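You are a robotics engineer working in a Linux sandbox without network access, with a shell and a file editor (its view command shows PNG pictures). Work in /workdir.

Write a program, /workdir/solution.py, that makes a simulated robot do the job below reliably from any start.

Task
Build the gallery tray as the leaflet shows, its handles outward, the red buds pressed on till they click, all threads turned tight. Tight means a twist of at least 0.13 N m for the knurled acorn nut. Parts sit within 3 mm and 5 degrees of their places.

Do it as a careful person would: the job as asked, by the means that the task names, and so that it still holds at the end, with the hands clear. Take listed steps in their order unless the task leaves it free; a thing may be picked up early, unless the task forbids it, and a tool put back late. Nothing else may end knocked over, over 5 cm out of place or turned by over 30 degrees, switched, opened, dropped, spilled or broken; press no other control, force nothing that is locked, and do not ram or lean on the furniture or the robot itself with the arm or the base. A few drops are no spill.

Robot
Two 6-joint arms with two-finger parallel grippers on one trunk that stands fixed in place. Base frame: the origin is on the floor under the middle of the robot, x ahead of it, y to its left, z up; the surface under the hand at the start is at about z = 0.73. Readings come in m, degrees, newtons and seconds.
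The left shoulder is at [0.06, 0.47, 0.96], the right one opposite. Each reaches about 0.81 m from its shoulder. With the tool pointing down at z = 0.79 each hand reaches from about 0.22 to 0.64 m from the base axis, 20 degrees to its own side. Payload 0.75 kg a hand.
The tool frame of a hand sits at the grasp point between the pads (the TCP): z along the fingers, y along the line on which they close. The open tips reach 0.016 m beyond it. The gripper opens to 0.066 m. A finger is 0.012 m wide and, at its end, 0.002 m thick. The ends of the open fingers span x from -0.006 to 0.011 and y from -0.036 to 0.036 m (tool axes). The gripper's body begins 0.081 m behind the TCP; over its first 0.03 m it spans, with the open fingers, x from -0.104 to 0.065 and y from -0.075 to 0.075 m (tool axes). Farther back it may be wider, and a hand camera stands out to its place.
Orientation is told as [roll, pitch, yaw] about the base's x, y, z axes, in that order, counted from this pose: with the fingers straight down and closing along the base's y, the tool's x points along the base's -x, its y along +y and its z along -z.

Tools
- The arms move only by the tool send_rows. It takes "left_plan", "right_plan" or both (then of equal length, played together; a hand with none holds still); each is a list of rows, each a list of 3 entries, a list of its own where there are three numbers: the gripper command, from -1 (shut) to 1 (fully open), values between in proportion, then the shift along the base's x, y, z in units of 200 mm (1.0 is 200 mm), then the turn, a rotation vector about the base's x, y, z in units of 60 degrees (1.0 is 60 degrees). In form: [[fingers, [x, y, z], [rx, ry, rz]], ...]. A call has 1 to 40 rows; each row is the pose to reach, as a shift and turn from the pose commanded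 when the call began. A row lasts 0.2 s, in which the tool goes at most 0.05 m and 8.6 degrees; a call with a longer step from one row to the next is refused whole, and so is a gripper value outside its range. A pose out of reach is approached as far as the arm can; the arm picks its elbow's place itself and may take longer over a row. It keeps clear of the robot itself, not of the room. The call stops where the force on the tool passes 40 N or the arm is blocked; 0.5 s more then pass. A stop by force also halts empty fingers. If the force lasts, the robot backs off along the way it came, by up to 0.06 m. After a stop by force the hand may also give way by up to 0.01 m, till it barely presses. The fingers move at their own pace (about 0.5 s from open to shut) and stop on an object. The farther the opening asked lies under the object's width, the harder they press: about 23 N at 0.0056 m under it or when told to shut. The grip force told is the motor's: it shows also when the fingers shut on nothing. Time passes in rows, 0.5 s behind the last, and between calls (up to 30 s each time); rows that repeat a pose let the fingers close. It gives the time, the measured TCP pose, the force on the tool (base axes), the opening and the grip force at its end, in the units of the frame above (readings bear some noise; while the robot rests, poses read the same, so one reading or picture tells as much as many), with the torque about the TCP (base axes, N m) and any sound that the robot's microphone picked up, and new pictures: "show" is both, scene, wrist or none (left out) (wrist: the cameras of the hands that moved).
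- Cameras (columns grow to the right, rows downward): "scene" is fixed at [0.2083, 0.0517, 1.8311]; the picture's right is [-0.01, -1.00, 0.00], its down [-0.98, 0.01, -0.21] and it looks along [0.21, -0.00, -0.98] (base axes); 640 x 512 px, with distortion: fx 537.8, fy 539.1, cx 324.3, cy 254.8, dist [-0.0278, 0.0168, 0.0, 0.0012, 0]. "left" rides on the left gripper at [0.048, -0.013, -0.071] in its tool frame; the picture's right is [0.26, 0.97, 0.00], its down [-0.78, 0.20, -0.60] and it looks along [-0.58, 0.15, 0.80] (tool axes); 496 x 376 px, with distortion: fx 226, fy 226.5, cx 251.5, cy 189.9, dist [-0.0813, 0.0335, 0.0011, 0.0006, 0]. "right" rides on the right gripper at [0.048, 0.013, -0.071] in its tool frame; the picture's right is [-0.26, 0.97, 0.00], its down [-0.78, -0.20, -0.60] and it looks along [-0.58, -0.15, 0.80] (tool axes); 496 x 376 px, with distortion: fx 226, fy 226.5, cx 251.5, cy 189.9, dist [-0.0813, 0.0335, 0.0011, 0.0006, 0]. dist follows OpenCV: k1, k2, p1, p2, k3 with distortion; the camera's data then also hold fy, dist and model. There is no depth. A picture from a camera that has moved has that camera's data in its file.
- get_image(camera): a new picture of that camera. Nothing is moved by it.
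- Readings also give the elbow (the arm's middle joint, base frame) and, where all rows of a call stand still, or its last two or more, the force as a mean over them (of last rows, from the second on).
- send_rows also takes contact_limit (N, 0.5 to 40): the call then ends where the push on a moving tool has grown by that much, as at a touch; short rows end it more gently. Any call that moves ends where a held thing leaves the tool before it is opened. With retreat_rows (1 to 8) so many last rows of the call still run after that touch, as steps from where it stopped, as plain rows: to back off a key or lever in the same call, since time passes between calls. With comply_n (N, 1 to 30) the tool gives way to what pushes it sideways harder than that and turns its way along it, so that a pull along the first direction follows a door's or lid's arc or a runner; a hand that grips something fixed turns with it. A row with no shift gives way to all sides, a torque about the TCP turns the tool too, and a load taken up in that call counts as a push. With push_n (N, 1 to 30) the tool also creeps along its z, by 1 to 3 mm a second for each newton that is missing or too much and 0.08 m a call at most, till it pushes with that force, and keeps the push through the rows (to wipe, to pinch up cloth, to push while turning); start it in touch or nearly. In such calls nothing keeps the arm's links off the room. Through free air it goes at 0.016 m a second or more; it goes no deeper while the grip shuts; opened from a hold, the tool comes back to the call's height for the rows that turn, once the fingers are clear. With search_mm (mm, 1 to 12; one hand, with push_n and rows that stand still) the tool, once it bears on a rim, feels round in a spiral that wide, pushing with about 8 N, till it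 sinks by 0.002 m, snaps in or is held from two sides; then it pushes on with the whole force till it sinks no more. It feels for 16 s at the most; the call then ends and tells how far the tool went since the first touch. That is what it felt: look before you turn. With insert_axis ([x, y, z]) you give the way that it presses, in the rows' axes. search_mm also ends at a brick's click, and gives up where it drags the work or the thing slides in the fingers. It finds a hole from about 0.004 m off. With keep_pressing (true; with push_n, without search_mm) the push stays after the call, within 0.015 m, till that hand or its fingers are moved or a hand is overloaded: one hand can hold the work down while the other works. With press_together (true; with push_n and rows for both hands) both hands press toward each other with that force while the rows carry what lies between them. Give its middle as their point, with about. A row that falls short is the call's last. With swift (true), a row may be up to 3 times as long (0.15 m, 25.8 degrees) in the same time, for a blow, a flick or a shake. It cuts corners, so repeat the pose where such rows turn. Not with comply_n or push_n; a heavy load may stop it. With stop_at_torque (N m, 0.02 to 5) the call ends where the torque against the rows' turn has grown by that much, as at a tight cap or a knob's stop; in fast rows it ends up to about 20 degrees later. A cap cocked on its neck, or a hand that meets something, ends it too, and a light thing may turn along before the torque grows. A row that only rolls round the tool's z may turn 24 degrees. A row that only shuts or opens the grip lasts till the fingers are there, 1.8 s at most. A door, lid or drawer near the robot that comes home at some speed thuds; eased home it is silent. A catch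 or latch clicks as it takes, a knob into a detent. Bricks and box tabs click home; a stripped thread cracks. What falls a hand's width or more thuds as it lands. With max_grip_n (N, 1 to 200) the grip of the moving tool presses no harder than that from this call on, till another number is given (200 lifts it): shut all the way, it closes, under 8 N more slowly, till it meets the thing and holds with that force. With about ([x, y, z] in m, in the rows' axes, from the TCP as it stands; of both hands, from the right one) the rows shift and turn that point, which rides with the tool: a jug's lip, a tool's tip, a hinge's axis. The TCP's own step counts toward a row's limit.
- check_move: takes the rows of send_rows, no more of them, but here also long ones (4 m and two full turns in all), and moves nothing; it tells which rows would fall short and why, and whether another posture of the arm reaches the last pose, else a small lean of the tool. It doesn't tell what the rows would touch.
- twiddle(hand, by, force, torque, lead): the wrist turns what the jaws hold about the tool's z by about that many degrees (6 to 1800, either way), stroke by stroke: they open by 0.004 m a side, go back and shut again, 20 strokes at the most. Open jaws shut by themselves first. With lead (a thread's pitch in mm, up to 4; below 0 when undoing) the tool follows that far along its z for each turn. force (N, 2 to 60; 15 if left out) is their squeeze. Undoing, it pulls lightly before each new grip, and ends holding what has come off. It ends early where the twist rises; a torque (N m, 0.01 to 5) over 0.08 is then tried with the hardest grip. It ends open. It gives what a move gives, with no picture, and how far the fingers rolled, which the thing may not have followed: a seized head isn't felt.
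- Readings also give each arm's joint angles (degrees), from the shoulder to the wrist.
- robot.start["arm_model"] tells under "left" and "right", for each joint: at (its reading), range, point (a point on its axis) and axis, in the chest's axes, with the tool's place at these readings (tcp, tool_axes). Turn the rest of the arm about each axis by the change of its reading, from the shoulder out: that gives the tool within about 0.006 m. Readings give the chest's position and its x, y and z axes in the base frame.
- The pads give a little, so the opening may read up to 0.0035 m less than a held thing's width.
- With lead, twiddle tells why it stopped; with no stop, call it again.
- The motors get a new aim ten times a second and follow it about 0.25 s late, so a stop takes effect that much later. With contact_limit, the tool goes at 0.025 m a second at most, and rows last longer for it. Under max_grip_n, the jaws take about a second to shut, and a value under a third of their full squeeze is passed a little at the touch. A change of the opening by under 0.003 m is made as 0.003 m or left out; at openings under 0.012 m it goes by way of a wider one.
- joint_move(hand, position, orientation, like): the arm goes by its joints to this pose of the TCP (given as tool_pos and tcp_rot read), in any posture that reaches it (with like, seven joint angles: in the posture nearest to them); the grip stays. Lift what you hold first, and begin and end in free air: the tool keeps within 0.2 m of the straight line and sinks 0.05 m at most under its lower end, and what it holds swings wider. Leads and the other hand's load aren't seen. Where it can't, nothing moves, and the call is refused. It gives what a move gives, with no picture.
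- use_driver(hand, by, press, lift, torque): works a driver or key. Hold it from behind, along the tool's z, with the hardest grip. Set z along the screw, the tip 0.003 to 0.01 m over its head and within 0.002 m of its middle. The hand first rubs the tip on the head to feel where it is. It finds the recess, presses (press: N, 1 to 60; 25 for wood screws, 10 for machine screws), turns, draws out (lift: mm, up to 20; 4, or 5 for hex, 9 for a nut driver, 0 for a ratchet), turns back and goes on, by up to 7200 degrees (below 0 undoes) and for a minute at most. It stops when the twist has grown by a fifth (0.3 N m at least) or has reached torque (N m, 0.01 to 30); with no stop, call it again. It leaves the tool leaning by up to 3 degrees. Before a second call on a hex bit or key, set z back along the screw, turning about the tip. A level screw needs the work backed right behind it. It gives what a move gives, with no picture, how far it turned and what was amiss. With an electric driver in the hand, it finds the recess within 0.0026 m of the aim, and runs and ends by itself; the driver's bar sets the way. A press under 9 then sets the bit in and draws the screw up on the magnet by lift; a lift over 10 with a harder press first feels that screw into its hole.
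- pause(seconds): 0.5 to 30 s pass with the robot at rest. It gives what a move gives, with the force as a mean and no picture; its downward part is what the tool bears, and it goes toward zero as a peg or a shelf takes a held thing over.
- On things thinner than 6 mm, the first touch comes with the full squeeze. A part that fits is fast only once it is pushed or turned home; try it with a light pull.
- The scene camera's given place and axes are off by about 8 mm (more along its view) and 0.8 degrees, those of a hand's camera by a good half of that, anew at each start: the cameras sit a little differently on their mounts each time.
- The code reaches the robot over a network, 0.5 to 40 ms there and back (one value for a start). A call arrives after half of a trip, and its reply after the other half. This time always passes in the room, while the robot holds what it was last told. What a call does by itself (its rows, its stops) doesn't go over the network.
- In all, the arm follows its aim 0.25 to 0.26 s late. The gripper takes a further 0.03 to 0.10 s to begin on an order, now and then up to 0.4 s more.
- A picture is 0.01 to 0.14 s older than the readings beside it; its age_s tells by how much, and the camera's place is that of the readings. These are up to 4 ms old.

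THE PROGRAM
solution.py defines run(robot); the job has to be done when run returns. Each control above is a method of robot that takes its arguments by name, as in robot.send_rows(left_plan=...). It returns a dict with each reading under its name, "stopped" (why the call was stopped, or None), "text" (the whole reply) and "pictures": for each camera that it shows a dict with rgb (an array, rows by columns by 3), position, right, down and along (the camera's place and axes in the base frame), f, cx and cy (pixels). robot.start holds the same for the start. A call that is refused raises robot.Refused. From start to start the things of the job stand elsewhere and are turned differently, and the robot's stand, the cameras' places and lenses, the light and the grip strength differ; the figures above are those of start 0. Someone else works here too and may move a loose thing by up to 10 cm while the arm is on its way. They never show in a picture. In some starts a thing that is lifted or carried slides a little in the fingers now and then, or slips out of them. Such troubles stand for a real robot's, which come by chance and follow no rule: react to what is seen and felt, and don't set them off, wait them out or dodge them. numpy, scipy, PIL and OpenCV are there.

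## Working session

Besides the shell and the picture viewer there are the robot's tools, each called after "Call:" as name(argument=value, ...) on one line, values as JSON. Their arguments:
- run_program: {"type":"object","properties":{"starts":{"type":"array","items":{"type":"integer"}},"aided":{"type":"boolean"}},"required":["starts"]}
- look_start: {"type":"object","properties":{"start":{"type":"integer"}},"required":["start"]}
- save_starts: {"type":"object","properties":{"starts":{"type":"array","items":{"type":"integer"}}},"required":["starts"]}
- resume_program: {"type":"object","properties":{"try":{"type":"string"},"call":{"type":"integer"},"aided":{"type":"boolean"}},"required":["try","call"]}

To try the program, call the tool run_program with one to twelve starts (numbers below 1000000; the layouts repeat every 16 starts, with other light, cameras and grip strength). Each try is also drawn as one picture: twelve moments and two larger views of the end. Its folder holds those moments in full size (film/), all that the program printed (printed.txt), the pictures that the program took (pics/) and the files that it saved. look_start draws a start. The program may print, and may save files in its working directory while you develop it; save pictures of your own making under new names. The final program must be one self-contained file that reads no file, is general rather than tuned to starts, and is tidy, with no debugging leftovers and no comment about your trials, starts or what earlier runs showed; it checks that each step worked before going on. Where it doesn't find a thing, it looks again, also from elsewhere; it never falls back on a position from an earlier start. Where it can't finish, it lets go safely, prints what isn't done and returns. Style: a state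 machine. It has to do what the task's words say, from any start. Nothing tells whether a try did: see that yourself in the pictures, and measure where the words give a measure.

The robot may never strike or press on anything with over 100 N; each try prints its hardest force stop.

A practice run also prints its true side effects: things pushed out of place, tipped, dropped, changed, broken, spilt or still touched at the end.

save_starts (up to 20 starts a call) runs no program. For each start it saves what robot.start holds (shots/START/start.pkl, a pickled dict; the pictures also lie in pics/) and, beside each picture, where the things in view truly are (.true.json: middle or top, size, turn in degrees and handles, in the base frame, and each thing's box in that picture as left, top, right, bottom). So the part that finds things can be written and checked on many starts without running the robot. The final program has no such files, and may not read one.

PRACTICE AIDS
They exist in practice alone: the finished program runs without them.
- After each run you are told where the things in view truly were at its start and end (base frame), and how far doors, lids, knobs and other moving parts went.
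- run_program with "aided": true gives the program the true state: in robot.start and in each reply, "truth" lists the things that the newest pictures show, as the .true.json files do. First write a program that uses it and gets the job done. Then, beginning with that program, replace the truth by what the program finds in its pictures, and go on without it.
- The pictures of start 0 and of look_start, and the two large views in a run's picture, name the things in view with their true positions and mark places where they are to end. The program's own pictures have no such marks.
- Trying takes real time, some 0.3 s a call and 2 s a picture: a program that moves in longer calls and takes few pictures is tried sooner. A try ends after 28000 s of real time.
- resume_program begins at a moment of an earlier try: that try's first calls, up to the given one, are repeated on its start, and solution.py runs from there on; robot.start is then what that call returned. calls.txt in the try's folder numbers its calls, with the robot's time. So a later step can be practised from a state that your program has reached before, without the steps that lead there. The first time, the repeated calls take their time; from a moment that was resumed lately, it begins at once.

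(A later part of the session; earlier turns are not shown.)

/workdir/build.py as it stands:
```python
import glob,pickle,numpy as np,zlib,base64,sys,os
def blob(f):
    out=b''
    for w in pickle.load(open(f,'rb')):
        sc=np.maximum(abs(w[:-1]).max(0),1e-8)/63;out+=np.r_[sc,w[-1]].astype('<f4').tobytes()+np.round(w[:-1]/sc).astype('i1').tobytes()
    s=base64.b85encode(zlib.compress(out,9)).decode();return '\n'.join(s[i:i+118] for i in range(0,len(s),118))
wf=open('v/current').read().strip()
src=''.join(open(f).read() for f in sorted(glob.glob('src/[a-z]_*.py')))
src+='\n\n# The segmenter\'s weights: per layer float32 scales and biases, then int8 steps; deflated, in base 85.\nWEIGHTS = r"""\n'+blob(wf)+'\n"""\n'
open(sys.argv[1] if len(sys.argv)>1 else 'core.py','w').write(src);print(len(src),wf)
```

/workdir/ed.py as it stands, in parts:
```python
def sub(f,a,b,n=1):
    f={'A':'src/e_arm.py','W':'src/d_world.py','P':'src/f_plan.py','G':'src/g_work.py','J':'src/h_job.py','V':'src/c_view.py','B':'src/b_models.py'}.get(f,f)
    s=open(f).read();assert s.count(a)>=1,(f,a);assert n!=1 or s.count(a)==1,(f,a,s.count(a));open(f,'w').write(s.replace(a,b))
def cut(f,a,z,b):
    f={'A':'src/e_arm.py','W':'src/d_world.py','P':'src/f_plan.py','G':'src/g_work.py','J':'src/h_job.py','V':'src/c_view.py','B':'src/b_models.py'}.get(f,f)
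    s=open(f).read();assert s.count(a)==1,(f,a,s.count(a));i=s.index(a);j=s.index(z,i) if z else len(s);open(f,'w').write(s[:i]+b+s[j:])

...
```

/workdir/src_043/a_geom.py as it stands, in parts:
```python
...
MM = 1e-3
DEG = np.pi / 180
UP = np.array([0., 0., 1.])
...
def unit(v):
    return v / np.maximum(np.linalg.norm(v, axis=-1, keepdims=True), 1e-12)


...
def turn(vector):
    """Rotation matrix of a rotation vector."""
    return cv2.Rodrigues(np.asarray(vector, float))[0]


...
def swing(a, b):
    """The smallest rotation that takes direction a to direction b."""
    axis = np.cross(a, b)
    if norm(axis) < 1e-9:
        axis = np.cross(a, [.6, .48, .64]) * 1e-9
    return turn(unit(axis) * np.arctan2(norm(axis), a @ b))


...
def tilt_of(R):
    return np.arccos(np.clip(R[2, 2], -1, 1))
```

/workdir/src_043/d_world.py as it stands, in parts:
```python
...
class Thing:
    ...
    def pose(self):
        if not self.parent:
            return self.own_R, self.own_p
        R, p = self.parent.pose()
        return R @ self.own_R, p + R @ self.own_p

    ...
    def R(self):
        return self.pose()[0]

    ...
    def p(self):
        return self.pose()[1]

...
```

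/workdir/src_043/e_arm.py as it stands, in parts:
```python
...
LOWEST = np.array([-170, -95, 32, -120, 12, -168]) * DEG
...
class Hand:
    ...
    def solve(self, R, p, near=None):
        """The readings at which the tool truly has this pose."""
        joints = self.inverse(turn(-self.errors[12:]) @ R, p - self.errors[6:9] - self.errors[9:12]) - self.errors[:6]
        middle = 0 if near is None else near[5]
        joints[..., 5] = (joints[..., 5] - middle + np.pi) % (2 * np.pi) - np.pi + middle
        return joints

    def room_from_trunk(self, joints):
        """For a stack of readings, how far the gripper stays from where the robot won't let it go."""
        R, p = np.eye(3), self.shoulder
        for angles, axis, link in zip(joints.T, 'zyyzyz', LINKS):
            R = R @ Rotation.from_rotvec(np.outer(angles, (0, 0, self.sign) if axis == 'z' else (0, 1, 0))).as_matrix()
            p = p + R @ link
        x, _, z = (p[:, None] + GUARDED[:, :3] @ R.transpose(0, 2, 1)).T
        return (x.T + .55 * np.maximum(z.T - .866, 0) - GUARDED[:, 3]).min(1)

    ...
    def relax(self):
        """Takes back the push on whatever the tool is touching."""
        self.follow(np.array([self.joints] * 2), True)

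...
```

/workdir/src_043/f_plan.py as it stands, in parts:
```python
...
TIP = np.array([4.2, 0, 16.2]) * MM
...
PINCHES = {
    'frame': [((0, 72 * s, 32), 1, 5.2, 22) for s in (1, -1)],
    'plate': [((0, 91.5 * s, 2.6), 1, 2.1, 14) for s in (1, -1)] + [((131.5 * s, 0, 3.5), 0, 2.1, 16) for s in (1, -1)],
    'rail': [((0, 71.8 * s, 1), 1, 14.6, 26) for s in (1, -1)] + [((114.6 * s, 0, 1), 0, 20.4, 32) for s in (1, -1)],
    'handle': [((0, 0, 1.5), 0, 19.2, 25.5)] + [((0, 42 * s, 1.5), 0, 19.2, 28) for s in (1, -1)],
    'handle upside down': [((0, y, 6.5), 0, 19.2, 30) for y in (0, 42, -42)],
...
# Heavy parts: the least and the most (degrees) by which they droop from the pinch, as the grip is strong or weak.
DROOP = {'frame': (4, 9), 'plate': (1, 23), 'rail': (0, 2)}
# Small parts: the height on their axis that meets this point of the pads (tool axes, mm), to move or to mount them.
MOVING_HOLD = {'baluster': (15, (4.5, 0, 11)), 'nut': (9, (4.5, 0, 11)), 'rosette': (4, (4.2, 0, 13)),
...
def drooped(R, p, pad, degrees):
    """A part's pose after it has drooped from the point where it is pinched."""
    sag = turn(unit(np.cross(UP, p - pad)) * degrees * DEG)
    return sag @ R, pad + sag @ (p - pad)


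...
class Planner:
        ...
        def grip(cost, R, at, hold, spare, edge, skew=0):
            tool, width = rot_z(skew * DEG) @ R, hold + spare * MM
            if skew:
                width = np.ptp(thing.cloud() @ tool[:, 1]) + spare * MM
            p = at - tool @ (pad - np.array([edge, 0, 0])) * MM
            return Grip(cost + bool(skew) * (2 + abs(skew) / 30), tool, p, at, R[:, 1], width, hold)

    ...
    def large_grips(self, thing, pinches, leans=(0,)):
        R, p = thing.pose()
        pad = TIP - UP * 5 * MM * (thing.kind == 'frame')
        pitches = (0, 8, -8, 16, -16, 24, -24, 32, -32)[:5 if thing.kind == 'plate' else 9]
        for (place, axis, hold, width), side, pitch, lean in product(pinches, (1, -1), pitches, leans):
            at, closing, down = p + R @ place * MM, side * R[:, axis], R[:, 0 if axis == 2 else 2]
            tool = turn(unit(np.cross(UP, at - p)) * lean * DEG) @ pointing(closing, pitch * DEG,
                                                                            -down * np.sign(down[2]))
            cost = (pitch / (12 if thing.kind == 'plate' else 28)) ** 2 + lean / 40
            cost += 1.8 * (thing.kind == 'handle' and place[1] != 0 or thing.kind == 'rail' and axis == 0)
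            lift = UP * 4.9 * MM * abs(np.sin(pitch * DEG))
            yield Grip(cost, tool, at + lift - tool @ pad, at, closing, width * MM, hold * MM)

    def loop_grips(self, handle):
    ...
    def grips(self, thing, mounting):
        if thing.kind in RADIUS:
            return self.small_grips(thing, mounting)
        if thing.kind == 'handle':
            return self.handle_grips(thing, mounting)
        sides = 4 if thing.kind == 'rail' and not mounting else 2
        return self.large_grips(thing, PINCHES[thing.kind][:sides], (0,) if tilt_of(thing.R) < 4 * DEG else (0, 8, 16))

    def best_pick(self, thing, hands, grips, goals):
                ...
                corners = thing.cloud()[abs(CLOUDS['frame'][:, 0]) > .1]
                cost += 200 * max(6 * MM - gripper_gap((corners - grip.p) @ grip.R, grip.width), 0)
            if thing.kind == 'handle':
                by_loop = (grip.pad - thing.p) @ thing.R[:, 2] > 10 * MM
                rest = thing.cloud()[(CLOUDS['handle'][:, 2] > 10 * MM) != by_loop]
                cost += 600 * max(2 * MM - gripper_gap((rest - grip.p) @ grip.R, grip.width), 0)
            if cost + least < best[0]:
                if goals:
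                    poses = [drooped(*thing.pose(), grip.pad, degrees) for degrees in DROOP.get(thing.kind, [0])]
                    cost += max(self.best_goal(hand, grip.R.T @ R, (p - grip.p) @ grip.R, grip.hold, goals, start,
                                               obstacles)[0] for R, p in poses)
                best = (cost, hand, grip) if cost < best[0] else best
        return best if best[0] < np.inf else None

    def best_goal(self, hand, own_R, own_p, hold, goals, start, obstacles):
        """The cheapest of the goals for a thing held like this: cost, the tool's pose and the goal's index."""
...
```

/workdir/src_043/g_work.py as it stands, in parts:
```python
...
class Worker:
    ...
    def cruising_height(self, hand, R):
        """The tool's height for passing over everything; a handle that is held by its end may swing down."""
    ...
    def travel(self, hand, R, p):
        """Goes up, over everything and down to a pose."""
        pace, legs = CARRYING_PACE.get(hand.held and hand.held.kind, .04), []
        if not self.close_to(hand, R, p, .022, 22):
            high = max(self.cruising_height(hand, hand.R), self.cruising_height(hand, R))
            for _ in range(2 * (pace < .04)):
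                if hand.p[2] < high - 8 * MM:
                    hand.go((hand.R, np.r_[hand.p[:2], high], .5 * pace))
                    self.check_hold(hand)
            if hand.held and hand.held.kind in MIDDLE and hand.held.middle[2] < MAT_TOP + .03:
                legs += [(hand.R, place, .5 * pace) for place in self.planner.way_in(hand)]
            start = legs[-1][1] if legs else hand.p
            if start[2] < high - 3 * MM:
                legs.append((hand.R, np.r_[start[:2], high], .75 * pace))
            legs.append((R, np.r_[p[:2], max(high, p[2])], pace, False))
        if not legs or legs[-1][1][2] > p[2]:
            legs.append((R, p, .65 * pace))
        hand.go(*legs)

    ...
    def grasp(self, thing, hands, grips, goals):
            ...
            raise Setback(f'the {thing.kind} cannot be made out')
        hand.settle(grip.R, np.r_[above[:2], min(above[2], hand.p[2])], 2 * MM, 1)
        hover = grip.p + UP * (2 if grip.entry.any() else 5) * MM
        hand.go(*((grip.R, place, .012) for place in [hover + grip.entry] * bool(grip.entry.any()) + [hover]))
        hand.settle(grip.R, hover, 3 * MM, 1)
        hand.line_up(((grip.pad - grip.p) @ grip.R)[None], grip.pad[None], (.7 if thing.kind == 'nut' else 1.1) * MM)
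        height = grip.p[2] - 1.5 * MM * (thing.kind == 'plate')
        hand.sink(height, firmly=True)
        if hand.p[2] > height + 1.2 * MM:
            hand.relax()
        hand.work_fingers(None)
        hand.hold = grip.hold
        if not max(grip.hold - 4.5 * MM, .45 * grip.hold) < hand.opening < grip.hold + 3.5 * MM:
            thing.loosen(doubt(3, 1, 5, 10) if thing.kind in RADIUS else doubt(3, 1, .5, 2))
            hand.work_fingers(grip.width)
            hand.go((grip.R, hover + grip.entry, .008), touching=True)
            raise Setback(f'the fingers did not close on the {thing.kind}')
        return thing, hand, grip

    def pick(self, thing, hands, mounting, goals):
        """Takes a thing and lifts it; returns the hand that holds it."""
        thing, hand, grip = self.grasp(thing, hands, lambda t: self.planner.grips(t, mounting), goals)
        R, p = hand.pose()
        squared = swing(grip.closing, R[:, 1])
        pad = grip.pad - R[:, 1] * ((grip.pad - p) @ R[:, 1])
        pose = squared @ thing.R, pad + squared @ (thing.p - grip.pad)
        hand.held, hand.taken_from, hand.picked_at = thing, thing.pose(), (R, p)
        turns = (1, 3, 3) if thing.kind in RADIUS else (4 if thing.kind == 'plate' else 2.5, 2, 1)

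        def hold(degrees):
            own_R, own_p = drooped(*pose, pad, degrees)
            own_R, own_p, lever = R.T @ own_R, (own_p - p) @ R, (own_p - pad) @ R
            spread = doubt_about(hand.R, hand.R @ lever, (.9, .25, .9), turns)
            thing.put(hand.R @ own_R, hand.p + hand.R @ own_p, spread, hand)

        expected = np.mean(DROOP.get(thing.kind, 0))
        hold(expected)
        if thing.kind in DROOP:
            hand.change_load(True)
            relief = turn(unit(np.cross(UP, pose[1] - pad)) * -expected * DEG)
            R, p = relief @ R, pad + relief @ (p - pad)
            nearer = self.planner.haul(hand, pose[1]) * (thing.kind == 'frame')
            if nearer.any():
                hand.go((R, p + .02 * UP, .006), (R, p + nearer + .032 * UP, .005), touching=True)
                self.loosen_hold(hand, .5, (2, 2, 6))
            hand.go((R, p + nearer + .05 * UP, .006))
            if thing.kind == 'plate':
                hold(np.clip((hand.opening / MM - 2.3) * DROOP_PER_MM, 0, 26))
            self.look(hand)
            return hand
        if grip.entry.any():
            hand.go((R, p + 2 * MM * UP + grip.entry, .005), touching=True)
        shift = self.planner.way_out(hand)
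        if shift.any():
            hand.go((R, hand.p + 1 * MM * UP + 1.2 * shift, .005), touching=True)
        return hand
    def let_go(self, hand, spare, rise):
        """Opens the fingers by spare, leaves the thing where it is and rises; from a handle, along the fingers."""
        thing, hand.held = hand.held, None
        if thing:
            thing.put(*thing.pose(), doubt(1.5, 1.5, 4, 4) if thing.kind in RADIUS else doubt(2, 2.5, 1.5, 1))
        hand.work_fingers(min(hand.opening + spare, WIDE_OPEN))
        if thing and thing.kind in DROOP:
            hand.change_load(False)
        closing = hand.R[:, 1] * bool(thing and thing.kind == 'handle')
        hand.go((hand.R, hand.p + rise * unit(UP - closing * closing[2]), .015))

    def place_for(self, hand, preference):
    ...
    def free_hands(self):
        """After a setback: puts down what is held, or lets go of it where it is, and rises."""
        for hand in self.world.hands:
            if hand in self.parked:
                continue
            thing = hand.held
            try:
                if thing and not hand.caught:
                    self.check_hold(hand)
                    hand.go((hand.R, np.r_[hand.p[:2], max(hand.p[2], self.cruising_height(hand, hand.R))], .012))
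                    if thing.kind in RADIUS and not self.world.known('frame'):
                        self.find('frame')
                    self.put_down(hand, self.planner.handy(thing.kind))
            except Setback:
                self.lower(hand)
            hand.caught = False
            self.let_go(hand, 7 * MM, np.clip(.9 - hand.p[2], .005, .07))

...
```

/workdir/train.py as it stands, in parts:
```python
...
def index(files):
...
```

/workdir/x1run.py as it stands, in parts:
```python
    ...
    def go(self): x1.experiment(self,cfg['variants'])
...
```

Call:
resume_program(try="042_start73", call=43, aided=true)

```text
start 73: the program ran to its end; ended at 246 s after 115 calls; force stops 0; side effects: none; picture: runs/048_start73/film.png
truly, at the start (base frame, m): cast foot frame middle [0.545, 0.053, 0.779], turned -89.0 degrees; chased oblong plate middle [0.572, 0.346, 0.747], turned 100.0 degrees; baluster middle [0.407, 0.181, 0.755], turned -89.0 degrees; baluster middle [0.406, 0.236, 0.755], turned -89.0 degrees; baluster middle [0.397, 0.355, 0.755], turned 16.0 degrees; baluster middle [0.295, 0.039, 0.738], turned -89.0 degrees; baluster middle [0.304, 0.205, 0.745], turned 66.0 degrees; baluster middle [0.392, 0.286, 0.755], turned 58.0 degrees; gallery rail middle [0.548, -0.244, 0.751], turned -89.0 degrees; scroll handle middle [0.399, -0.333, 0.756], turned 80.0 degrees; scroll handle middle [0.359, 0.461, 0.756], turned -109.0 degrees; rosette middle [0.41, -0.084, 0.744], turned -89.0 degrees; rosette middle [0.322, -0.019, 0.744], turned -65.0 degrees; knurled acorn nut middle [0.297, 0.118, 0.739], turned 135.0 degrees; knurled acorn nut middle [0.394, -0.22, 0.749], turned 169.0 degrees; knurled acorn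 nut middle [0.32, 0.149, 0.749], turned 77.0 degrees
truly, at the end (base frame, m): cast foot frame middle [0.545, 0.053, 0.779], turned -89.0 degrees; chased oblong plate middle [0.575, 0.348, 0.747], turned 101.0 degrees; baluster middle [0.407, 0.181, 0.755], turned -89.0 degrees; baluster middle [0.406, 0.236, 0.755], turned -89.0 degrees; baluster middle [0.397, 0.355, 0.755], turned 16.0 degrees; baluster middle [0.295, 0.039, 0.738], turned -89.0 degrees; baluster middle [0.304, 0.205, 0.745], turned 66.0 degrees; baluster middle [0.393, 0.286, 0.755], turned 58.0 degrees; gallery rail middle [0.548, -0.244, 0.751], turned -89.0 degrees; scroll handle middle [0.4, -0.333, 0.756], turned 80.0 degrees; scroll handle middle [0.33, 0.311, 0.756], turned -179.0 degrees; rosette middle [0.41, -0.084, 0.744], turned -89.0 degrees; rosette middle [0.322, -0.019, 0.744], turned -65.0 degrees; knurled acorn nut middle [0.297, 0.118, 0.739], turned 135.0 degrees; knurled acorn nut middle [0.394, -0.217, 0.749], turned 90.0 degrees; knurled acorn nut middle [0.323, 0.15, 0.749], turned 9.0 degrees
lean 12 carry 12 two 0 F 32.6 op4.3 t0.0 z747 | op4.3 t1.0 z790 | op4.3 t0.0 z800 | op4.3 t0.0 z799
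lean 12 carry 4 two 0 F 32.5 op4.3 t0.0 z747 | op4.0 t8.0 z779 | op4.0 t7.0 z787 | op4.0 t7.0 z787
lean 16 carry 12 two 0 F 32.8 op5.0 t0.0 z747 | op4.6 t3.0 z786 | op4.6 t2.0 z795 | op4.6 t2.0 z795
lean 8 carry 8 two 0 F 33.4 op3.6 t0.0 z747 | op3.6 t1.0 z790 | op3.6 t1.0 z800 | op3.6 t1.0 z799
lean 12 carry 12 two 0 F 32.9 op4.3 t0.0 z747 | op4.3 t1.0 z791 | op4.3 t0.0 z798 | op4.3 t0.0 z797
state plate calls 158 sim 246s real 270s cpu 6s setbacks 0
```

```bash
cd /workdir; ./tt 047_start68 68 100 200 | head -40; grep -n "def drooped" -A8 src/*.py; grep -n "def takes_plate" -B32 -A16 src/f_plan.py; grep -n "def off_the_floor" -A12 src/f_plan.py;  grep -n "def crowding" -A14 src/f_plan.py
```

```text
 68 95.8 go l 1 [447.8 391.1 858.2] miss [-0.4 -0.7 -0.2] [0.2 -0.1 -0.1] op6.6 Fz-8
 69 97.3 go l 1 [447.8 331.1 858.2] miss [-0.2 -1.1 1.1] [-0.3 -0.2 -0. ] op6.6 Fz-3
 70 99.6 go l 1 [447.8 391.1 808.2] miss [0.1 1.1 0.2] [-0.1 0.1 -0.1] op6.5 Fz0
 72 101.9 go l 1 [447.8 391.1 768.2] miss [-0.4 -0.7 0.3] [0.1 0.3 -0.3] T op5.4 Fz0
 73 104.0 go l 1 [448.4 391.1 752.4] miss [3.5 -0.5 6. ] [0. -0.7 -0.3] T op4.6 Fz10
 74 104.9 fingers [0.016] -> 16.0
 75 107.7 go l 1 [453.4 390.7 860. ] miss [0.2 -0.6 -0.4] [0.1 0. -0. ] op15.6 Fz-4
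 75 107.7 forget [plate@[542 387 740]]
 76 109.6 go l 1 [530.9 405.5 884.8] miss [-0.4 -0.3 0.5] [-0.2 -0.1 -0.1] op65.9 Fz0
 77 109.6 look l 77 fram:0.95/18 | frame[0.2 0. -0.1]t0/0
 77 109.6 grasp [plate@[544 386 740],[left]]
 78 113.9 go l 2 [449.7 390.9 783.5] miss [-0.5 0.6 -0.6] [-0.2 0.5 -0.2] op13.5 Fz2
 79 113.9 look l 79 plat:0.85/236 | 
 80 115.3 go l 1 [450. 390.8 763.5] miss [1.4 -1.8 0.6] [-0.3 -0.2 -0. ] op13.5 Fz1
 81 116.2 line_up 0.4 [-0.3 -0.2 0. ] h5.9
 83 118.5 sink 757.0 miss 0.7 off [-0.7 -0.2 -0.8] op13.7 Fz8
 84 119.2 !! stopped in row 1 (left hand): the force on the tool passed its limit at 40 N (the readings are from after the stop)
 84 119.2 SETBACK stopped in row 1 (left hand): the force on the tool passed its limit at 40 N (the readings are from after the stop)
 84 119.2 grasp [plate@[544 385 740],[left]]
 86 121.2 joint_move left None [0.4557, 0.3943, 0.7903] [-6.5, 3.1, 96.3]
 86 121.2 go l 1 [451.4 390.8 783.6] miss [5.1 -0. 7. ] [-0.2 -1. 0.5] op14.4 Fz-0
 87 121.2 look l 87 plat:0.93/144 | 
 88 122.5 go l 1 [447.7 390.8 784. ] miss [-1. -1.1 -0.3] [-0. 0. -0.4] op14.4 Fz2
 89 122.5 look l 89 plat:0.88/108 | 
 90 123.9 go l 1 [447.8 391.1 763.9] miss [0.8 0.8 0.8] [-0.2 -0.2 0.3] op14.4 Fz3
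 91 124.8 line_up 1.1 [1.1 -0.3 0. ] h5.8
 92 126.1 sink 757.4 miss 0.2 off [-0.1 -0.6 -1.3] op14.5 Fz5
 93 127.0 fingers [] -> 3.9
 95 130.0 go l 1 [447.8 390.2 807.7] miss [-4.1 1.3 -5.2] [0.2 1.2 0.2] op6.3 Fz-7
 97 132.1 go l 1 [447.8 390.2 857.7] miss [-0.6 -0.1 -0.6] [-0.1 -0. -0.2] op6.4 Fz-7
 98 133.6 go l 1 [447.8 330.2 857.7] miss [0. -0.7 1.6] [-0.2 -0.4 0. ] op6.4 Fz-3
 99 135.9 go l 1 [447.8 390.2 807.7] miss [-0. 1. 0.6] [-0.1 -0.1 0.2] op6.4 Fz0
src/f_plan.py:75:def drooped(R, p, pad, degrees):
src/f_plan.py-76-    """A part's pose after it has drooped from the point where it is pinched."""
src/f_plan.py-77-    sag = turn(unit(np.cross(UP, p - pad)) * degrees * DEG)
src/f_plan.py-78-    return sag @ R, pad + sag @ (p - pad)
src/f_plan.py-79-
src/f_plan.py-80-
src/f_plan.py-81-def cells_of(points):
src/f_plan.py-82-    cells = np.clip(((points[..., :2] - MAP_CORNER) / MAP_STEP).round().astype('i4'), 0, np.array(MAP_SHAPE) - 1)
src/f_plan.py-83-    return cells[..., 0], cells[..., 1]
421-        Rs, ps, owners = [], [], []
422-        for seat in seats:
423-            p = frame.p + frame.R @ seat.p
424-            turns = [frame.R @ R for R in seat.turns]
425-            if seat.kind in RADIUS:
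426-                turns = [frame.R @ rot_z(yaw * DEG) @ DOWN for yaw in range(0, 360, 15)]
427-            if seat.kind == 'nut':
428-                turns = [turns[0] @ rot_z(self.builder.solve(turns[0], p)[5] - STROKE + 8 * DEG)]
429-            Rs, ps, owners = Rs + turns, ps + [p] * len(turns), owners + [seat] * len(turns)
430-        goals = Goals(Rs, ps, [seat.failures for seat in owners], seat.top - seat.p[2] + .03, 6 * MM,
431-                      ASTRIDE if seat.kind == 'plate' else 1 * MM, seat.kind in RADIUS)
432-        goals.seats = owners
433-        return goals
434-
435-    def plate_effort(self, R, p):
436-        """The cost of lowering the plate on to a frame with these axes at these places."""
437-        costs = []
438-        for out in (R[:, 1], -R[:, 1]):
439-            for closing, pitch in product((out, -out), (0, 8, -8, 16, -16)):
440-                tools = [turn(np.cross(UP, out) * degrees * DEG) @ pointing(closing, pitch * DEG)
441-                         for degrees in DROOP['plate']]
442-                efforts = [sum(self.builder.effort(tool, p + out * .0915 + z * UP - tool @ TIP) for z in (.025, .115))
443-                           for tool in tools]
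444-                costs.append(np.maximum(*efforts) + (pitch / 30) ** 2)
445-        return np.min(costs, 0)
446-
447-    def stud_span(self, R, p):
448-        return self.span(p[..., None, :] + np.c_[STUDS, np.zeros(6)] * MM @ R.T).max(-1)
449-
450-    def footing(self, R, p):
451-        return self.world.inside_mat(p[..., None, :] + FEET['frame'] @ R.T).min(-1)
452-
453:    def takes_plate(self, frame):
454-        """Whether the frame stands on the bare mat, along it, where the plate can be lowered on to it."""
455-        R, p = frame.pose()
456-        rail_gap = gap_map([t.cloud() for t in self.world.loose('rail')])(p + footprint('plate') @ R.T).min()
457-        plate_gap = gap_map([t.cloud() for t in self.world.loose('plate') if t.p[2] < MAT_TOP + 5 * MM])(frame.cloud())
458-        return (self.footing(R, p) > 0 and abs(R[:, 0] @ self.mat_axes()[:, 0]) > .92 and tilt_of(R) < 3.5 * DEG
459-                and self.plate_effort(R, p) < .55 and rail_gap > 4 * MM and plate_gap.min() > 0)
460-
461-    def blockers(self, way):
462-        hull = hull_of(way)
463-        return [t for t in self.world.loose('handle', *RADIUS) if room_for(t) / MAP_STEP > -max(
464-            cv2.pointPolygonTest(hull, (float(y), float(x)), True) for (y, x), in hull_of(t.cloud()))]
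465-
466-    def way(self, *poses):
467-        """The outline that the plate, with the fingers at its ends, sweeps between these poses."""
468-        outline = np.array([(x * a, y * b, 0) for x, y in ((137, 97), (158, 15)) for a in (1, -1) for b in (1, -1)])
469-        return np.concatenate([p + outline * MM @ R.T for R, p in poses])
192:    def off_the_floor(self, grip):
193-        """The grip, raised a little if the fingertips need that."""
194-        corners = gripper_corners(grip.width)[:8] @ grip.R.T + grip.p
195-        lift = np.clip((self.world.floor_at(corners, 1.5 * MM) + .7 * MM - corners[:, 2]).max(), 0, 3 * MM)
196-        return grip._replace(cost=grip.cost + 100 * lift, p=grip.p + lift * UP)
197-
198-    def with_entry(self, grip, points):
199-        """The grip with the level step that the fingers need to come down beside what hangs over the part."""
200-        points = points[(np.linalg.norm((points - grip.pad)[:, :2], axis=1) < .06) & (points[:, 2] > grip.pad[2] + .01)]
201-        back, best = -grip.R[:, 2] * [1, 1, 0], grip._replace(cost=np.inf)
202-        for length in (0, .008, .016, .024, .032) if norm(back) > .2 else (0,):
203-            entry = length * back / max(norm(back), .2)
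204-            gap = min(gripper_gap((points - grip.p - shift) @ grip.R, opening) for opening in (grip.width, grip.hold)
180:    def crowding(self, R, p, width, points, wanted=6 * MM):
181-        """The cost of a tool pose for what it comes close to; infinite where it collides."""
182-        corners = gripper_corners(width) @ R.T + p
183-        above = corners[:, 2] - (MAT_TOP if wanted == ASTRIDE else self.world.floor_at(corners, 1.5 * MM))
184-        gap = gripper_gap((points[(abs(points - p) < .17).all(1)] - p) @ R, width)
185-        if above[8:].min() < 0 or above[:8].min() < -2 * MM or gap < min(wanted - 4 * MM, -3 * MM):
186-            return np.inf
187-        x, y, z = ((np.r_[corners, [p - .27 * R[:, 2]]] - self.world.mat.p) @ self.mat_axes()).T
188-        outside = max((y - BOARD[1] - .04 - .4 * z).max(), 2.4 * (abs(x).max() - BOARD[0] - .115), 0)
189-        return (.6 * max(wanted - gap, 0) / (6 * MM) + 2 * (gap < wanted - 5 * MM) + 50 * outside
190-                + .3 * max(1 - above[8:].min() / .015, 0))
191-
192-    def off_the_floor(self, grip):
193-        """The grip, raised a little if the fingertips need that."""
194-        corners = gripper_corners(grip.width)[:8] @ grip.R.T + grip.p
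```

```bash
cd /workdir; cp sol_043.py solution.py; cat > p1.py <<'E'
from ed import *
sub(P,"""    'plate': [((0, 91.5 * s, 2.6), 1, 2.1, 14) for s in (1, -1)] + [((131.5 * s, 0, 3.5), 0, 2.1, 16) for s in (1, -1)],
""","""    'plate': [((0, 91.5 * s, 7.6), 1, 2.1, 14) for s in (1, -1)] + [((131.5 * s, 0, 8.5), 0, 2.1, 16) for s in (1, -1)],
""")
sub(P,"""DROOP = {'frame': (4, 9), 'plate': (1, 23), 'rail': (0, 2)}
""","""DROOP = {'frame': (4, 9), 'plate': (9, 23), 'rail': (0, 2)}
# How far the tool leans outward to pinch them, the best first. Leaning, it gets a longer lever on the plate's low rim.
LEANS = {'frame': (0, 8, 16), 'plate': (10, 18, 0), 'rail': (0, 8, 16)}
""")
sub(P,"""        pad = TIP - UP * 5 * MM * (thing.kind == 'frame')
""","""        pad = TIP - UP * 5 * MM * (thing.kind in ('frame', 'plate'))
""")
sub(P,"** 2 + lean / 40\n","** 2 + .3 * leans.index(lean)\n")
sub(P,"""at, closing, width * MM, hold * MM)
""","""at, closing, width * MM, (hold + 9 * np.sin(lean * DEG)) * MM)
""")
sub(P,"""        return self.large_grips(thing, PINCHES[thing.kind][:sides], (0,) if tilt_of(thing.R) < 4 * DEG else (0, 8, 16))
""","""        leans = LEANS[thing.kind][:1 if tilt_of(thing.R) < 4 * DEG else 3]
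        return self.large_grips(thing, PINCHES[thing.kind][:sides], leans)
""")
sub(P,'''def drooped(R, p, pad, degrees):
    """A part's pose after it has drooped from the point where it is pinched."""
    sag = turn(unit(np.cross(UP, p - pad)) * degrees * DEG)
    return sag @ R, pad + sag @ (p - pad)
''','''def turn_in_grip(thing, grip, R, degrees):
    """How a part turns about the pinch as the pads of a tool with these axes square it, and it droops by so much."""
    return turn(unit(np.cross(UP, thing.p - grip.pad)) * degrees * DEG) @ swing(grip.closing, R[:, 1])
''')
sub(P,"""                    poses = [drooped(*thing.pose(), grip.pad, degrees) for degrees in DROOP.get(thing.kind, [0])]
                    cost += max(self.best_goal(hand, grip.R.T @ R, (p - grip.p) @ grip.R, grip.hold, goals, start,
                                               obstacles)[0] for R, p in poses)
""","""                    turns = [turn_in_grip(thing, grip, grip.R, degrees) for degrees in DROOP.get(thing.kind, [0])]
                    poses = [(turned @ thing.R, grip.pad + turned @ (thing.p - grip.pad)) for turned in turns]
                    cost += max(self.best_goal(hand, grip.R.T @ R, (p - grip.p) @ grip.R, grip.hold, goals, start,
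                                               obstacles)[0] for R, p in poses)
""")
cut(G,"        R, p = hand.pose()\n        squared = swing(grip.closing","            if thing.kind == 'plate':\n                hold(",'''        R, p = hand.pose()
        pad = grip.pad - R[:, 1] * ((grip.pad - p) @ R[:, 1])
        hand.held, hand.taken_from, hand.picked_at = thing, thing.pose(), (R, p)
        lying = Lying(*thing.pose())
''') if False else None
E
python p1.py; grep -n "drooped" src/*.py *.py | cut -c1-140; cat ed.py; grep -n "def swing" -A6 src/a_geom.py; grep -n "def unit" -A3 src/a_geom.py
```

```text
src/g_work.py:248:            own_R, own_p = drooped(*pose, pad, degrees)
core.py:1380:def drooped(R, p, pad, degrees):
core.py:1381:    """A part's pose after it has drooped from the point where it is pinched."""
core.py:1624:                    poses = [drooped(*thing.pose(), grip.pad, degrees) for degrees in DROOP.get(thing.kind, [0])]
core.py:2109:            own_R, own_p = drooped(*pose, pad, degrees)
d2.py:17:            R,p=drooped(*t.pose(),g.pad,d);Rs,ps,_=goals.tool_poses(g.R.T@R,(p-g.p)@g.R);k=np.argmin(P.span(ps))
p1.py:21:sub(P,'''def drooped(R, p, pad, degrees):
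p1.py:22:    """A part's pose after it has drooped from the point where it is pinched."""
p1.py:29:sub(P,"""                    poses = [drooped(*thing.pose(), grip.pad, degrees) for degrees in DROOP.get(thing.kind, [0])]
sol_043.py:1380:def drooped(R, p, pad, degrees):
sol_043.py:1381:    """A part's pose after it has drooped from the point where it is pinched."""
sol_043.py:1624:                    poses = [drooped(*thing.pose(), grip.pad, degrees) for degrees in DROOP.get(thing.kind, [0])]
sol_043.py:2109:            own_R, own_p = drooped(*pose, pad, degrees)
solution.py:1380:def drooped(R, p, pad, degrees):
solution.py:1381:    """A part's pose after it has drooped from the point where it is pinched."""
solution.py:1624:                    poses = [drooped(*thing.pose(), grip.pad, degrees) for degrees in DROOP.get(thing.kind, [0])]
solution.py:2109:            own_R, own_p = drooped(*pose, pad, degrees)
tl.py:27:        print(short(g.pad),'%.1f %.1f %.1f'%(g.cost,e,h.effort(g.R,g.p+.1*UP)),'crowd %.1f'%P.crowding(g.R,g2.p,g.width,ob.points),
def sub(f,a,b,n=1):
    f={'A':'src/e_arm.py','W':'src/d_world.py','P':'src/f_plan.py','G':'src/g_work.py','J':'src/h_job.py','V':'src/c_view.py','B':'src/b_models.py'}.get(f,f)
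    s=open(f).read();assert s.count(a)>=1,(f,a);assert n!=1 or s.count(a)==1,(f,a,s.count(a));open(f,'w').write(s.replace(a,b))
def cut(f,a,z,b):
    f={'A':'src/e_arm.py','W':'src/d_world.py','P':'src/f_plan.py','G':'src/g_work.py','J':'src/h_job.py','V':'src/c_view.py','B':'src/b_models.py'}.get(f,f)
    s=open(f).read();assert s.count(a)==1,(f,a,s.count(a));i=s.index(a);j=s.index(z,i) if z else len(s);open(f,'w').write(s[:i]+b+s[j:])

A,W,P,G,J,V,B='AWPGJVB'
50:def swing(a, b):
51-    """The smallest rotation that takes direction a to direction b."""
52-    axis = np.cross(a, b)
53-    if norm(axis) < 1e-9:
54-        axis = np.cross(a, [.6, .48, .64]) * 1e-9
55-    return turn(unit(axis) * np.arctan2(norm(axis), a @ b))
56-
18:def unit(v):
19-    return v / np.maximum(np.linalg.norm(v, axis=-1, keepdims=True), 1e-12)
20-
21-
```

```bash
cd /workdir; cat > p1.py <<'E'
from ed import *
cut(P,"def turn_in_grip","def cells_of",'''def drooped(R, p, pad, degrees):
    """A part's pose after it has drooped from the point where it is pinched."""
    sag = turn(unit(np.cross(UP, p - pad)) * degrees * DEG)
    return sag @ R, pad + sag @ (p - pad)


''')
cut(P,"                    turns = [turn_in_grip","                    cost += max(self.best_goal(","""                    sags = np.subtract(DROOP[thing.kind], LEANS[thing.kind][0]) if thing.kind in DROOP else [0]
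                    poses = [drooped(*thing.pose(), grip.pad, degrees) for degrees in sags]
""")
sub(G,"""            relief = turn(unit(np.cross(UP, pose[1] - pad)) * -expected * DEG)
""","""            relief = turn(unit(np.cross(UP, pose[1] - pad)) * (LEANS[thing.kind][0] - expected) * DEG)
""")
sub(G,"""        if hand.p[2] > height + 1.2 * MM:
            hand.relax()
""","""        if hand.p[2] > height + 1.2 * MM or thing.kind == 'plate':
            hand.relax()
""")
sub(A,'''    def room_from_trunk(self, joints):
''','''    def above(self, R, p, height):
        """The pose at a height over p, drawn toward the shoulder as far as the elbow needs that."""
        places = np.r_[p[:2], height] + np.outer(np.arange(50) * 3 * MM, unit((self.shoulder - p) * [1, 1, 0]))
        return R, places[np.argmax(self.solve(R, places)[:, 2] > LOWEST[2] - 6 * DEG)]

    def room_from_trunk(self, joints):
''')
sub(G,"hand.go((hand.R, np.r_[hand.p[:2], high], .5 * pace))","hand.go((*hand.above(*hand.pose(), high), .5 * pace))")
sub(G,"legs.append((hand.R, np.r_[start[:2], high], .75 * pace))","legs.append((*hand.above(hand.R, start, high), .75 * pace))")
sub(G,"hand.go((R, p + nearer + .05 * UP, .006))","hand.go((*hand.above(R, p + nearer, p[2] + .05), .006))")
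sub(G,"""        hand.go((hand.R, hand.p + rise * unit(UP - closing * closing[2]), .015))
""","""        clear = hand.p + rise * unit(UP - closing * closing[2])
        hand.go((*hand.above(hand.R, clear, clear[2]), .015))
""")
sub(G,"hand.go((hand.R, np.r_[hand.p[:2], max(hand.p[2], self.cruising_height(hand, hand.R))], .012))",
"hand.go((*hand.above(*hand.pose(), max(hand.p[2], self.cruising_height(hand, hand.R))), .012))")
E
python p1.py; diff -r src_043 src; python build.py; awk 'length>120' src/*.py; sed -n 1,200p mock.py | cut -c1-260
```

```text
diff -r src_043/e_arm.py src/e_arm.py
85a86,90
>     def above(self, R, p, height):
>         """The pose at a height over p, drawn toward the shoulder as far as the elbow needs that."""
>         places = np.r_[p[:2], height] + np.outer(np.arange(50) * 3 * MM, unit((self.shoulder - p) * [1, 1, 0]))
>         return R, places[np.argmax(self.solve(R, places)[:, 2] > LOWEST[2] - 6 * DEG)]
> 
diff -r src_043/f_plan.py src/f_plan.py
10c10
<     'plate': [((0, 91.5 * s, 2.6), 1, 2.1, 14) for s in (1, -1)] + [((131.5 * s, 0, 3.5), 0, 2.1, 16) for s in (1, -1)],
---
>     'plate': [((0, 91.5 * s, 7.6), 1, 2.1, 14) for s in (1, -1)] + [((131.5 * s, 0, 8.5), 0, 2.1, 16) for s in (1, -1)],
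17c17,19
< DROOP = {'frame': (4, 9), 'plate': (1, 23), 'rail': (0, 2)}
---
> DROOP = {'frame': (4, 9), 'plate': (9, 23), 'rail': (0, 2)}
> # How far the tool leans outward to pinch them, the best first. Leaning, it gets a longer lever on the plate's low rim.
> LEANS = {'frame': (0, 8, 16), 'plate': (10, 18, 0), 'rail': (0, 8, 16)}
251c253
<         pad = TIP - UP * 5 * MM * (thing.kind == 'frame')
---
>         pad = TIP - UP * 5 * MM * (thing.kind in ('frame', 'plate'))
257c259
<             cost = (pitch / (12 if thing.kind == 'plate' else 28)) ** 2 + lean / 40
---
>             cost = (pitch / (12 if thing.kind == 'plate' else 28)) ** 2 + .3 * leans.index(lean)
260c262
<             yield Grip(cost, tool, at + lift - tool @ pad, at, closing, width * MM, hold * MM)
---
>             yield Grip(cost, tool, at + lift - tool @ pad, at, closing, width * MM, (hold + 9 * np.sin(lean * DEG)) * MM)
288c290,291
<         return self.large_grips(thing, PINCHES[thing.kind][:sides], (0,) if tilt_of(thing.R) < 4 * DEG else (0, 8, 16))
---
>         leans = LEANS[thing.kind][:1 if tilt_of(thing.R) < 4 * DEG else 3]
>         return self.large_grips(thing, PINCHES[thing.kind][:sides], leans)
319c322,323
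<                     poses = [drooped(*thing.pose(), grip.pad, degrees) for degrees in DROOP.get(thing.kind, [0])]
---
>                     sags = np.subtract(DROOP[thing.kind], LEANS[thing.kind][0]) if thing.kind in DROOP else [0]
>                     poses = [drooped(*thing.pose(), grip.pad, degrees) for degrees in sags]
diff -r src_043/g_work.py src/g_work.py
138c138
<                     hand.go((hand.R, np.r_[hand.p[:2], high], .5 * pace))
---
>                     hand.go((*hand.above(*hand.pose(), high), .5 * pace))
144c144
<                 legs.append((hand.R, np.r_[start[:2], high], .75 * pace))
---
>                 legs.append((*hand.above(hand.R, start, high), .75 * pace))
226c226
<         if hand.p[2] > height + 1.2 * MM:
---
>         if hand.p[2] > height + 1.2 * MM or thing.kind == 'plate':
257c257
<             relief = turn(unit(np.cross(UP, pose[1] - pad)) * -expected * DEG)
---
>             relief = turn(unit(np.cross(UP, pose[1] - pad)) * (LEANS[thing.kind][0] - expected) * DEG)
263c263
<             hand.go((R, p + nearer + .05 * UP, .006))
---
>             hand.go((*hand.above(R, p + nearer, p[2] + .05), .006))
284c284,285
<         hand.go((hand.R, hand.p + rise * unit(UP - closing * closing[2]), .015))
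---
>         clear = hand.p + rise * unit(UP - closing * closing[2])
>         hand.go((*hand.above(hand.R, clear, clear[2]), .015))
410c411
<                     hand.go((hand.R, np.r_[hand.p[:2], max(hand.p[2], self.cruising_height(hand, hand.R))], .012))
---
>                     hand.go((*hand.above(*hand.pose(), max(hand.p[2], self.cruising_height(hand, hand.R))), .012))
455853 v/w9.pkl
            yield Grip(cost, tool, at + lift - tool @ pad, at, closing, width * MM, (hold + 9 * np.sin(lean * DEG)) * MM)
"""kinematic stand-in for the simulator"""
import dev,core,sys,os,pickle,types
from dev import *
from scipy.spatial import cKDTree
MOUNT={s:(camera_pose(dict(right=[.26*g,.97,0],down=[-.78,.2*g,-.6],along=[-.58,.15*g,.8],position=[0,0,0]))[0],np.array([.048,-.013*g,-.071])) for s,g in(('left',1),('right',-1))}
class Seg:
    def __call__(s,rgb):
        L=rgb[...,0];o=np.zeros((188,248,23),'f4')
        for c in np.unique(L): o[...,c]=9*cv2.GaussianBlur(cv2.resize((L==c).astype('f4'),(248,188),interpolation=cv2.INTER_AREA),(0,0),.4)
        return o-np.arange(23,dtype='f4')*1e-4
core.Segmenter=Seg
class Obj:
    def __init__(s,kind,R,p): s.kind,s.R,s.p,s.by,s.on,s.turned,s.snap=kind,R,p,None,None,0,False
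    def cloud(s): return CLOUDS[s.kind]@s.R.T+s.p
class Arm:
    chain,inverse=Hand.chain,Hand.inverse
class Mock:
    Refused=type('Refused',(Exception,),{})
    def __init__(s,n,seed=0):
        s.rng=np.random.default_rng(seed);O=pickle.load(open('/workdir/v/off.pkl','rb'));s.T=[Obj(*x) for x in pickle.load(open('/workdir/v/lay.pkl','rb'))[n]];s.A={};s.t=0;s.told=set();s.heard='';s.weak=(n+seed)%3/2
        for h,g in(('left',-1),('right',1)):
            a=s.A[h]=Arm();a.side,a.sign,a.shoulder=h,g,np.array([.06,-g*.47,.96]);a.off,a.he=O[16+(n+seed)%16,h];a.cmd=DOWN,np.array([.35,-g*.16,1.]);a.q=a.inverse(*a.cmd);a.op=.066;a.held=None;a.tw=0
        s.start=dict(s.reply(),pictures={h:s.picture(h) for h in s.A})
    def dump(s): return s.T,s.A,s.t
    def true(s,a): R,p=a.chain(a.q+a.off[:6])[:2];return R,p+a.off[6:]
    def reply(s,stop=None):
        r=dict(t=s.t,stopped=stop,text=s.heard);s.heard=''
        for h,a in s.A.items():
            R,p=a.chain(a.q)[:2];r.update({h+'_tool_pos':p.round(4),h+'_tcp_rot':Rotation.from_matrix(R@DOWN).as_euler('xyz',degrees=True).round(1),h+'_force':[0,0,0],h+'_wrist_torque':-R[:,2]*a.tw,h+'_opening':a.op,h+'_joint angles':np.insert(a.q/DEG,2,0).rou
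        return r
    def picture(s,h):
        a=s.A[h];R,p=a.chain(a.q)[:2];Rc,pc=R@MOUNT[h][0],p+R@MOUNT[h][1];pic=dict(position=pc,right=Rc[:,0],down=Rc[:,1],along=Rc[:,2],f=226.,fy=226.5,cx=251.5,cy=189.9,dist=np.array([-.0813,.0335,.0011,.0006,0]))
        if not hasattr(s,'rays'):
            v=types.SimpleNamespace(focal=[226,226.5],centre=[251.5,189.9],lens=pic['dist'],R=np.eye(3));y,x=np.mgrid[:376,:496];s.rays=View.rays(v,np.c_[x.ravel(),y.ravel()])
        R,p=s.true(a);M=[(o.kind,o.R,o.p) for o in s.T]+[('finger+',R,p+R[:,1]*a.op/2),('finger-',R,p-R[:,1]*a.op/2)]
        L=cast(M,p+R@a.he[1],s.rays@(R@a.he[0]).T)[1].reshape(376,496).astype('u1');return dict(pic,rgb=np.dstack([L,L*11,L*50]))
    def get_image(s,camera):
        s.t+=.3;return dict(pictures={camera:s.picture(camera)},truth=[dict(name=NAME[o.kind],centre=o.p+o.R@((CLOUDS[o.kind].min(0)+CLOUDS[o.kind].max(0))/2),tilt=tilt_of(o.R)/DEG) for o in s.T[1:]])
    def joint_move(s,hand,position,orientation,like):
        a=s.A[hand];a.cmd=Rotation.from_euler('xyz',orientation,degrees=True).as_matrix()@DOWN,np.array(position);q=a.inverse(*a.cmd);a.sag=np.array([0,.15,-.1,0,.1,0])*DEG;sag,play=Hand.slackness(a,q);a.q=np.clip(a.q,q+sag-play*.92,q+sag+play*.92);s.t+=1;retu
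    def get(s,k): return next(o for o in s.T if o.kind==k)
    def say(s,key,*a):
        if key not in s.told: s.told.add(key);dev.PX.log('MOCK',*a);print('  MOCK',dev.PX.n,*a)
    def floor(s,p): m=s.T[0];return np.where((abs((p-m.p)@m.R)[...,:2]<BOARD).all(-1),.74,.73)
    def stack(s,k):
        return 22+sum({'plate':2.2,'baluster':29.9,'rail':8,'handle':8,'rosette':8}.get(o.kind,0) for o in s.T if o.on is not None and k in o.on and not o.by)
    def studs(s,o):
        F=s.get('frame');H={'plate':STUDS,'rail':STUDS,'handle':[(0,45),(0,-45)]}.get(o.kind,[(0,0)]);H=np.c_[H,np.zeros(len(H))]*MM
        if o.kind in('baluster','rosette') and o.R[2,2]<0: H[:,2]=HEIGHT[o.kind]
        h=(H@o.R.T+o.p-F.p)@F.R/MM;d=np.linalg.norm(h[:,None,:2]-np.array(STUDS),axis=2);return d.argmin(1),d.min(1),h[:,2]
    def block(s,a):
        """how far the held thing must be raised"""
        o=a.held
        if o.kind!='frame':
            k,d,z=s.studs(o);top=np.where(k<4,78,75.6)
            if o.on is None and d.max()<(8 if o.kind in RADIUS else 12):
                if (z>top-.1).all(): return 0
                if d.max()>1.1: return (top-z).max()*MM
                o.on=set(k);dev.PX.log('MOCK on',d.round(2))
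            if o.on is not None:
                if (z>top+1).all(): o.on=None;return 0
                low=max(s.stack(j) for j in k)
                if o.kind=='nut': low=76-min(o.turned/360,6)
                if o.kind=='bud' and not o.snap:
                    if z[0]<top[0]-14: o.snap=True;s.heard='heard: snap'
                    else: low=top[0]-3
                return max((low-z).max(),0)*MM
        c=o.cloud();return max((s.floor(c)-c[:,2]).max()-.0005,0)
    def carry(s,a):
        o=a.held;R,p=s.true(a);old=o.R,o.p;o.R,o.p=R@o.own[0],p+R@o.own[1]
        if o.kind in DROOP and o.droop<(full:=np.interp(s.weak,[0,1],DROOP[o.kind])*DEG):
            pad=p+R@TIP;want=np.clip((pad[2]-o.z0)/.15,0,full)
            if want>o.droop: S=turn(unit(np.cross(UP,o.p-pad))*(want-o.droop));o.droop=want;o.R,o.p=S@o.R,pad+S@(o.p-pad);o.own=R.T@o.R,(o.p-p)@R
            if o.kind=='plate': a.op=.0023+o.droop/DEG/5.6e3
    def fingers(s,a,g):
        want=(g+1)/2*.066;R,p=s.true(a)
        if a.held and want>a.op:
            o=a.held;a.held=o.by=None;F=s.get('frame')
            if o.on is not None:
                k,d,z=s.studs(o);on=o.on;o.on=None;low=max(s.stack(j) for j in k);o.on=on
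                if o.kind in('nut','bud'): low=z[0]
                if z.min()-low>6: s.say((id(o),'fall'),o.kind,'slides down',z.min()-low)
                if o.kind in RADIUS: o.R,o.p=F.R,F.p+F.R@[*STUDS[k[0]],low]*MM
                else: o.R=F.R if F.R[:,0]@o.R[:,0]>0 else F.R@rot_z(np.pi);o.p=F.p+F.R@[*np.mean([STUDS[j] for j in k],0),low]*MM
            elif not o.pinned:
                c=o.cloud();gap=(c[:,2]-s.floor(c)).min();mid=o.p+o.R[:,2]*HEIGHT.get(o.kind,0)/2;t=tilt_of(o.R)/DEG
                if gap>.006: s.say((id(o),'drop',dev.PX.n),o.kind,'DROPPED',gap)
                if o.kind in RADIUS and 35<t<145: z=unit(o.R[:,2]*[1,1,0]);o.R=swing(o.R[:,2],z)@o.R;o.p=np.r_[mid[:2],s.floor(mid)+RADIUS[o.kind]]-z*HEIGHT[o.kind]/2
                elif o.kind in RADIUS: o.R,o.p=np.eye(3),np.r_[mid[:2],s.floor(mid)]
                else: o.R=rot_z(heading(o.R[:,0]));o.p=np.r_[o.p[:2],s.floor(o.p)]
        if not a.held and want<a.op:
            for o in s.T[1:][::-1]:
                c=(o.cloud()-p)@R
                if o.kind=='plate': c=c[CLOUDS['plate'][:,2]>.003]
                c=c[(abs(c[:,0]-.004)<.008)&(abs(c[:,2]-.003)<.013)&(abs(c[:,1])<a.op/2)]
                if len(c) and np.ptp(c[:,1])>max(want,.0015):
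                    a.held,o.by,a.op=o,a.side,np.ptp(c[:,1])-.0003*(o.kind!='plate');o.pinned=o.on is not None;o.droop,o.z0=0,(p+R@TIP)[2]
                    if not o.pinned: o.p=o.p-R[:,1]*(c[:,1].min()+c[:,1].max())/2
                    o.own=R.T@o.R,(o.p-p)@R;return
        if not a.held: a.op=want
    def send_rows(s,stop_at_torque=None,**k):
        (h,rows),=k.items();a=s.A[h[:-5]];R0,p0=a.cmd;stop=None
        if not 1<=len(rows)<=40: raise s.Refused('rows')
        P=[a.cmd]+[(turn(np.array(r[2])*60*DEG)@R0,p0+np.array(r[1])*.2) for r in rows]
        for (Ra,pa),(Rb,pb) in zip(P,P[1:]):
            w=turn_of(Ra.T@Rb)
            if norm(pa-pb)>.05 or norm(w)>(24 if norm(w[:2])<1e-3 and norm(pa-pb)<1e-5 else 8.6)*DEG: raise s.Refused(f'step {norm(pa-pb)} {w/DEG}')
        for r,(R,p) in zip(rows,P[1:]):
            s.t+=.2;a.cmd=R,p;s.fingers(a,r[0]);q=a.inverse(R,p);q[5]+=2*np.pi*np.round((a.q[5]-q[5])/2/np.pi)
            if np.isnan(q).any() or (q<LOWEST-11*DEG).any() or (q>HIGHEST+2.5*DEG).any(): s.say(('lim',dev.PX.n),'joint limit',q/DEG)
            if abs(q-a.q).max()>30*DEG: s.say(('jump',dev.PX.n),'joint jump',(q-a.q)/DEG,a.q/DEG)
            a.sag=np.array([0,.15,-.1,0,.1,0])*DEG;sag,play=Hand.slackness(a,q);play*=.92;q=q+sag;old=s.true(a);q6=a.q[5];a.q=np.clip(a.q,q-play,q+play);o=a.held;a.tw=.1*np.sign(q6-a.q[5])
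            if o and o.kind=='nut' and o.on is not None:
                o.turned+=(q6-a.q[5])/DEG;a.tw+=np.clip((o.turned-2160)*.009,0,.27)
                if o.pinned: F=s.get('frame');o.p=o.p+UP*((76-min(o.turned/360,6))*MM+F.p[2]-o.p[2])
                if stop_at_torque and a.tw>.1+stop_at_torque: stop='torque';a.cmd=a.chain(a.q)[:2];break
            if o and o.pinned and o.kind=='plate':
                R1,p1=s.true(a);S=rot_z(turn_of(R1@old[0].T)[2])
                for x in(o,s.get('frame')): x.R,x.p=S@x.R,(p1+S@(x.p-old[1]))*[1,1,0]+x.p[2]*UP
            elif o and not o.pinned:
                s.carry(a);up=s.block(a)
                if up>0: R1,p1=a.chain(a.q)[:2];q6=a.q[5];a.q=a.inverse(R1,p1+up*UP);a.q[5]=q6;s.carry(a)
            R1,p1=s.true(a);C=gripper_corners(a.op)@R1.T+p1
            if (C[:,2]-s.floor(C)).min()<-.002: s.say(('floor',dev.PX.n),'hand in floor',(C[:,2]-s.floor(C)).min())
            b=s.A['left' if a.side=='right' else 'right'];R2,p2=s.true(b)
            if norm(p1-R1[:,2]*.1-p2+R2[:,2]*.1)<.2: s.say(('arms',dev.PX.n),'hands close',norm(p1-R1[:,2]*.1-p2+R2[:,2]*.1))
            for x in s.T[1:]:
                if x is o or norm(x.p-p1)>.35: continue
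                c=x.cloud()[CLOUDS[x.kind][:,2]>.003*(x.kind=='plate')-1e-6];g=gripper_gap((c-p1)@R1,a.op)
                if g<-.001 and not(o and o.on is not None and x.kind=='frame' and g>(-.015 if o.kind=='plate' else -.003)): s.say(('hit',id(x),dev.PX.n),a.side,'hits',x.kind,round(g*1e3,1))
                if x.kind=='bud' and x.on is not None and not x.snap and g<-.004: x.snap=True;s.heard='heard: snap'
                if o and o.on is None and x.kind!='frame' and norm(x.p-o.p)<.3 and cKDTree(c).query(o.cloud(),distance_upper_bound=.0008)[0].min()<1: s.say(('hit2',id(x),dev.PX.n),o.kind,'touches',x.kind)
        s.t+=.5;return s.reply(stop)
if __name__=='__main__':
    cfg=json.loads(os.environ.get('CFG','{}'));cfg.setdefault('snap',0);cfg.setdefault('setbacks',6)
    for a in sys.argv[1:]:
        n=int(a);os.makedirs(f'/workdir/mk/{n}',exist_ok=True);os.chdir(f'/workdir/mk/{n}');print('#',n,flush=True);m=Mock(n%16+16,n//32)
        if cfg.get('resume'): m.T,m.A,m.t=pickle.load(open(cfg['resume'],'rb'))[1]
        else: os.system('rm -rf ck snap')
        if cfg.get('inject'): exec(cfg['inject'])
        dev.run(m,cfg);print([o.kind for o in m.T[2:] if o.on is None or o.kind=='nut' and o.turned<2175 or o.kind=='bud' and not o.snap],flush=True)
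```

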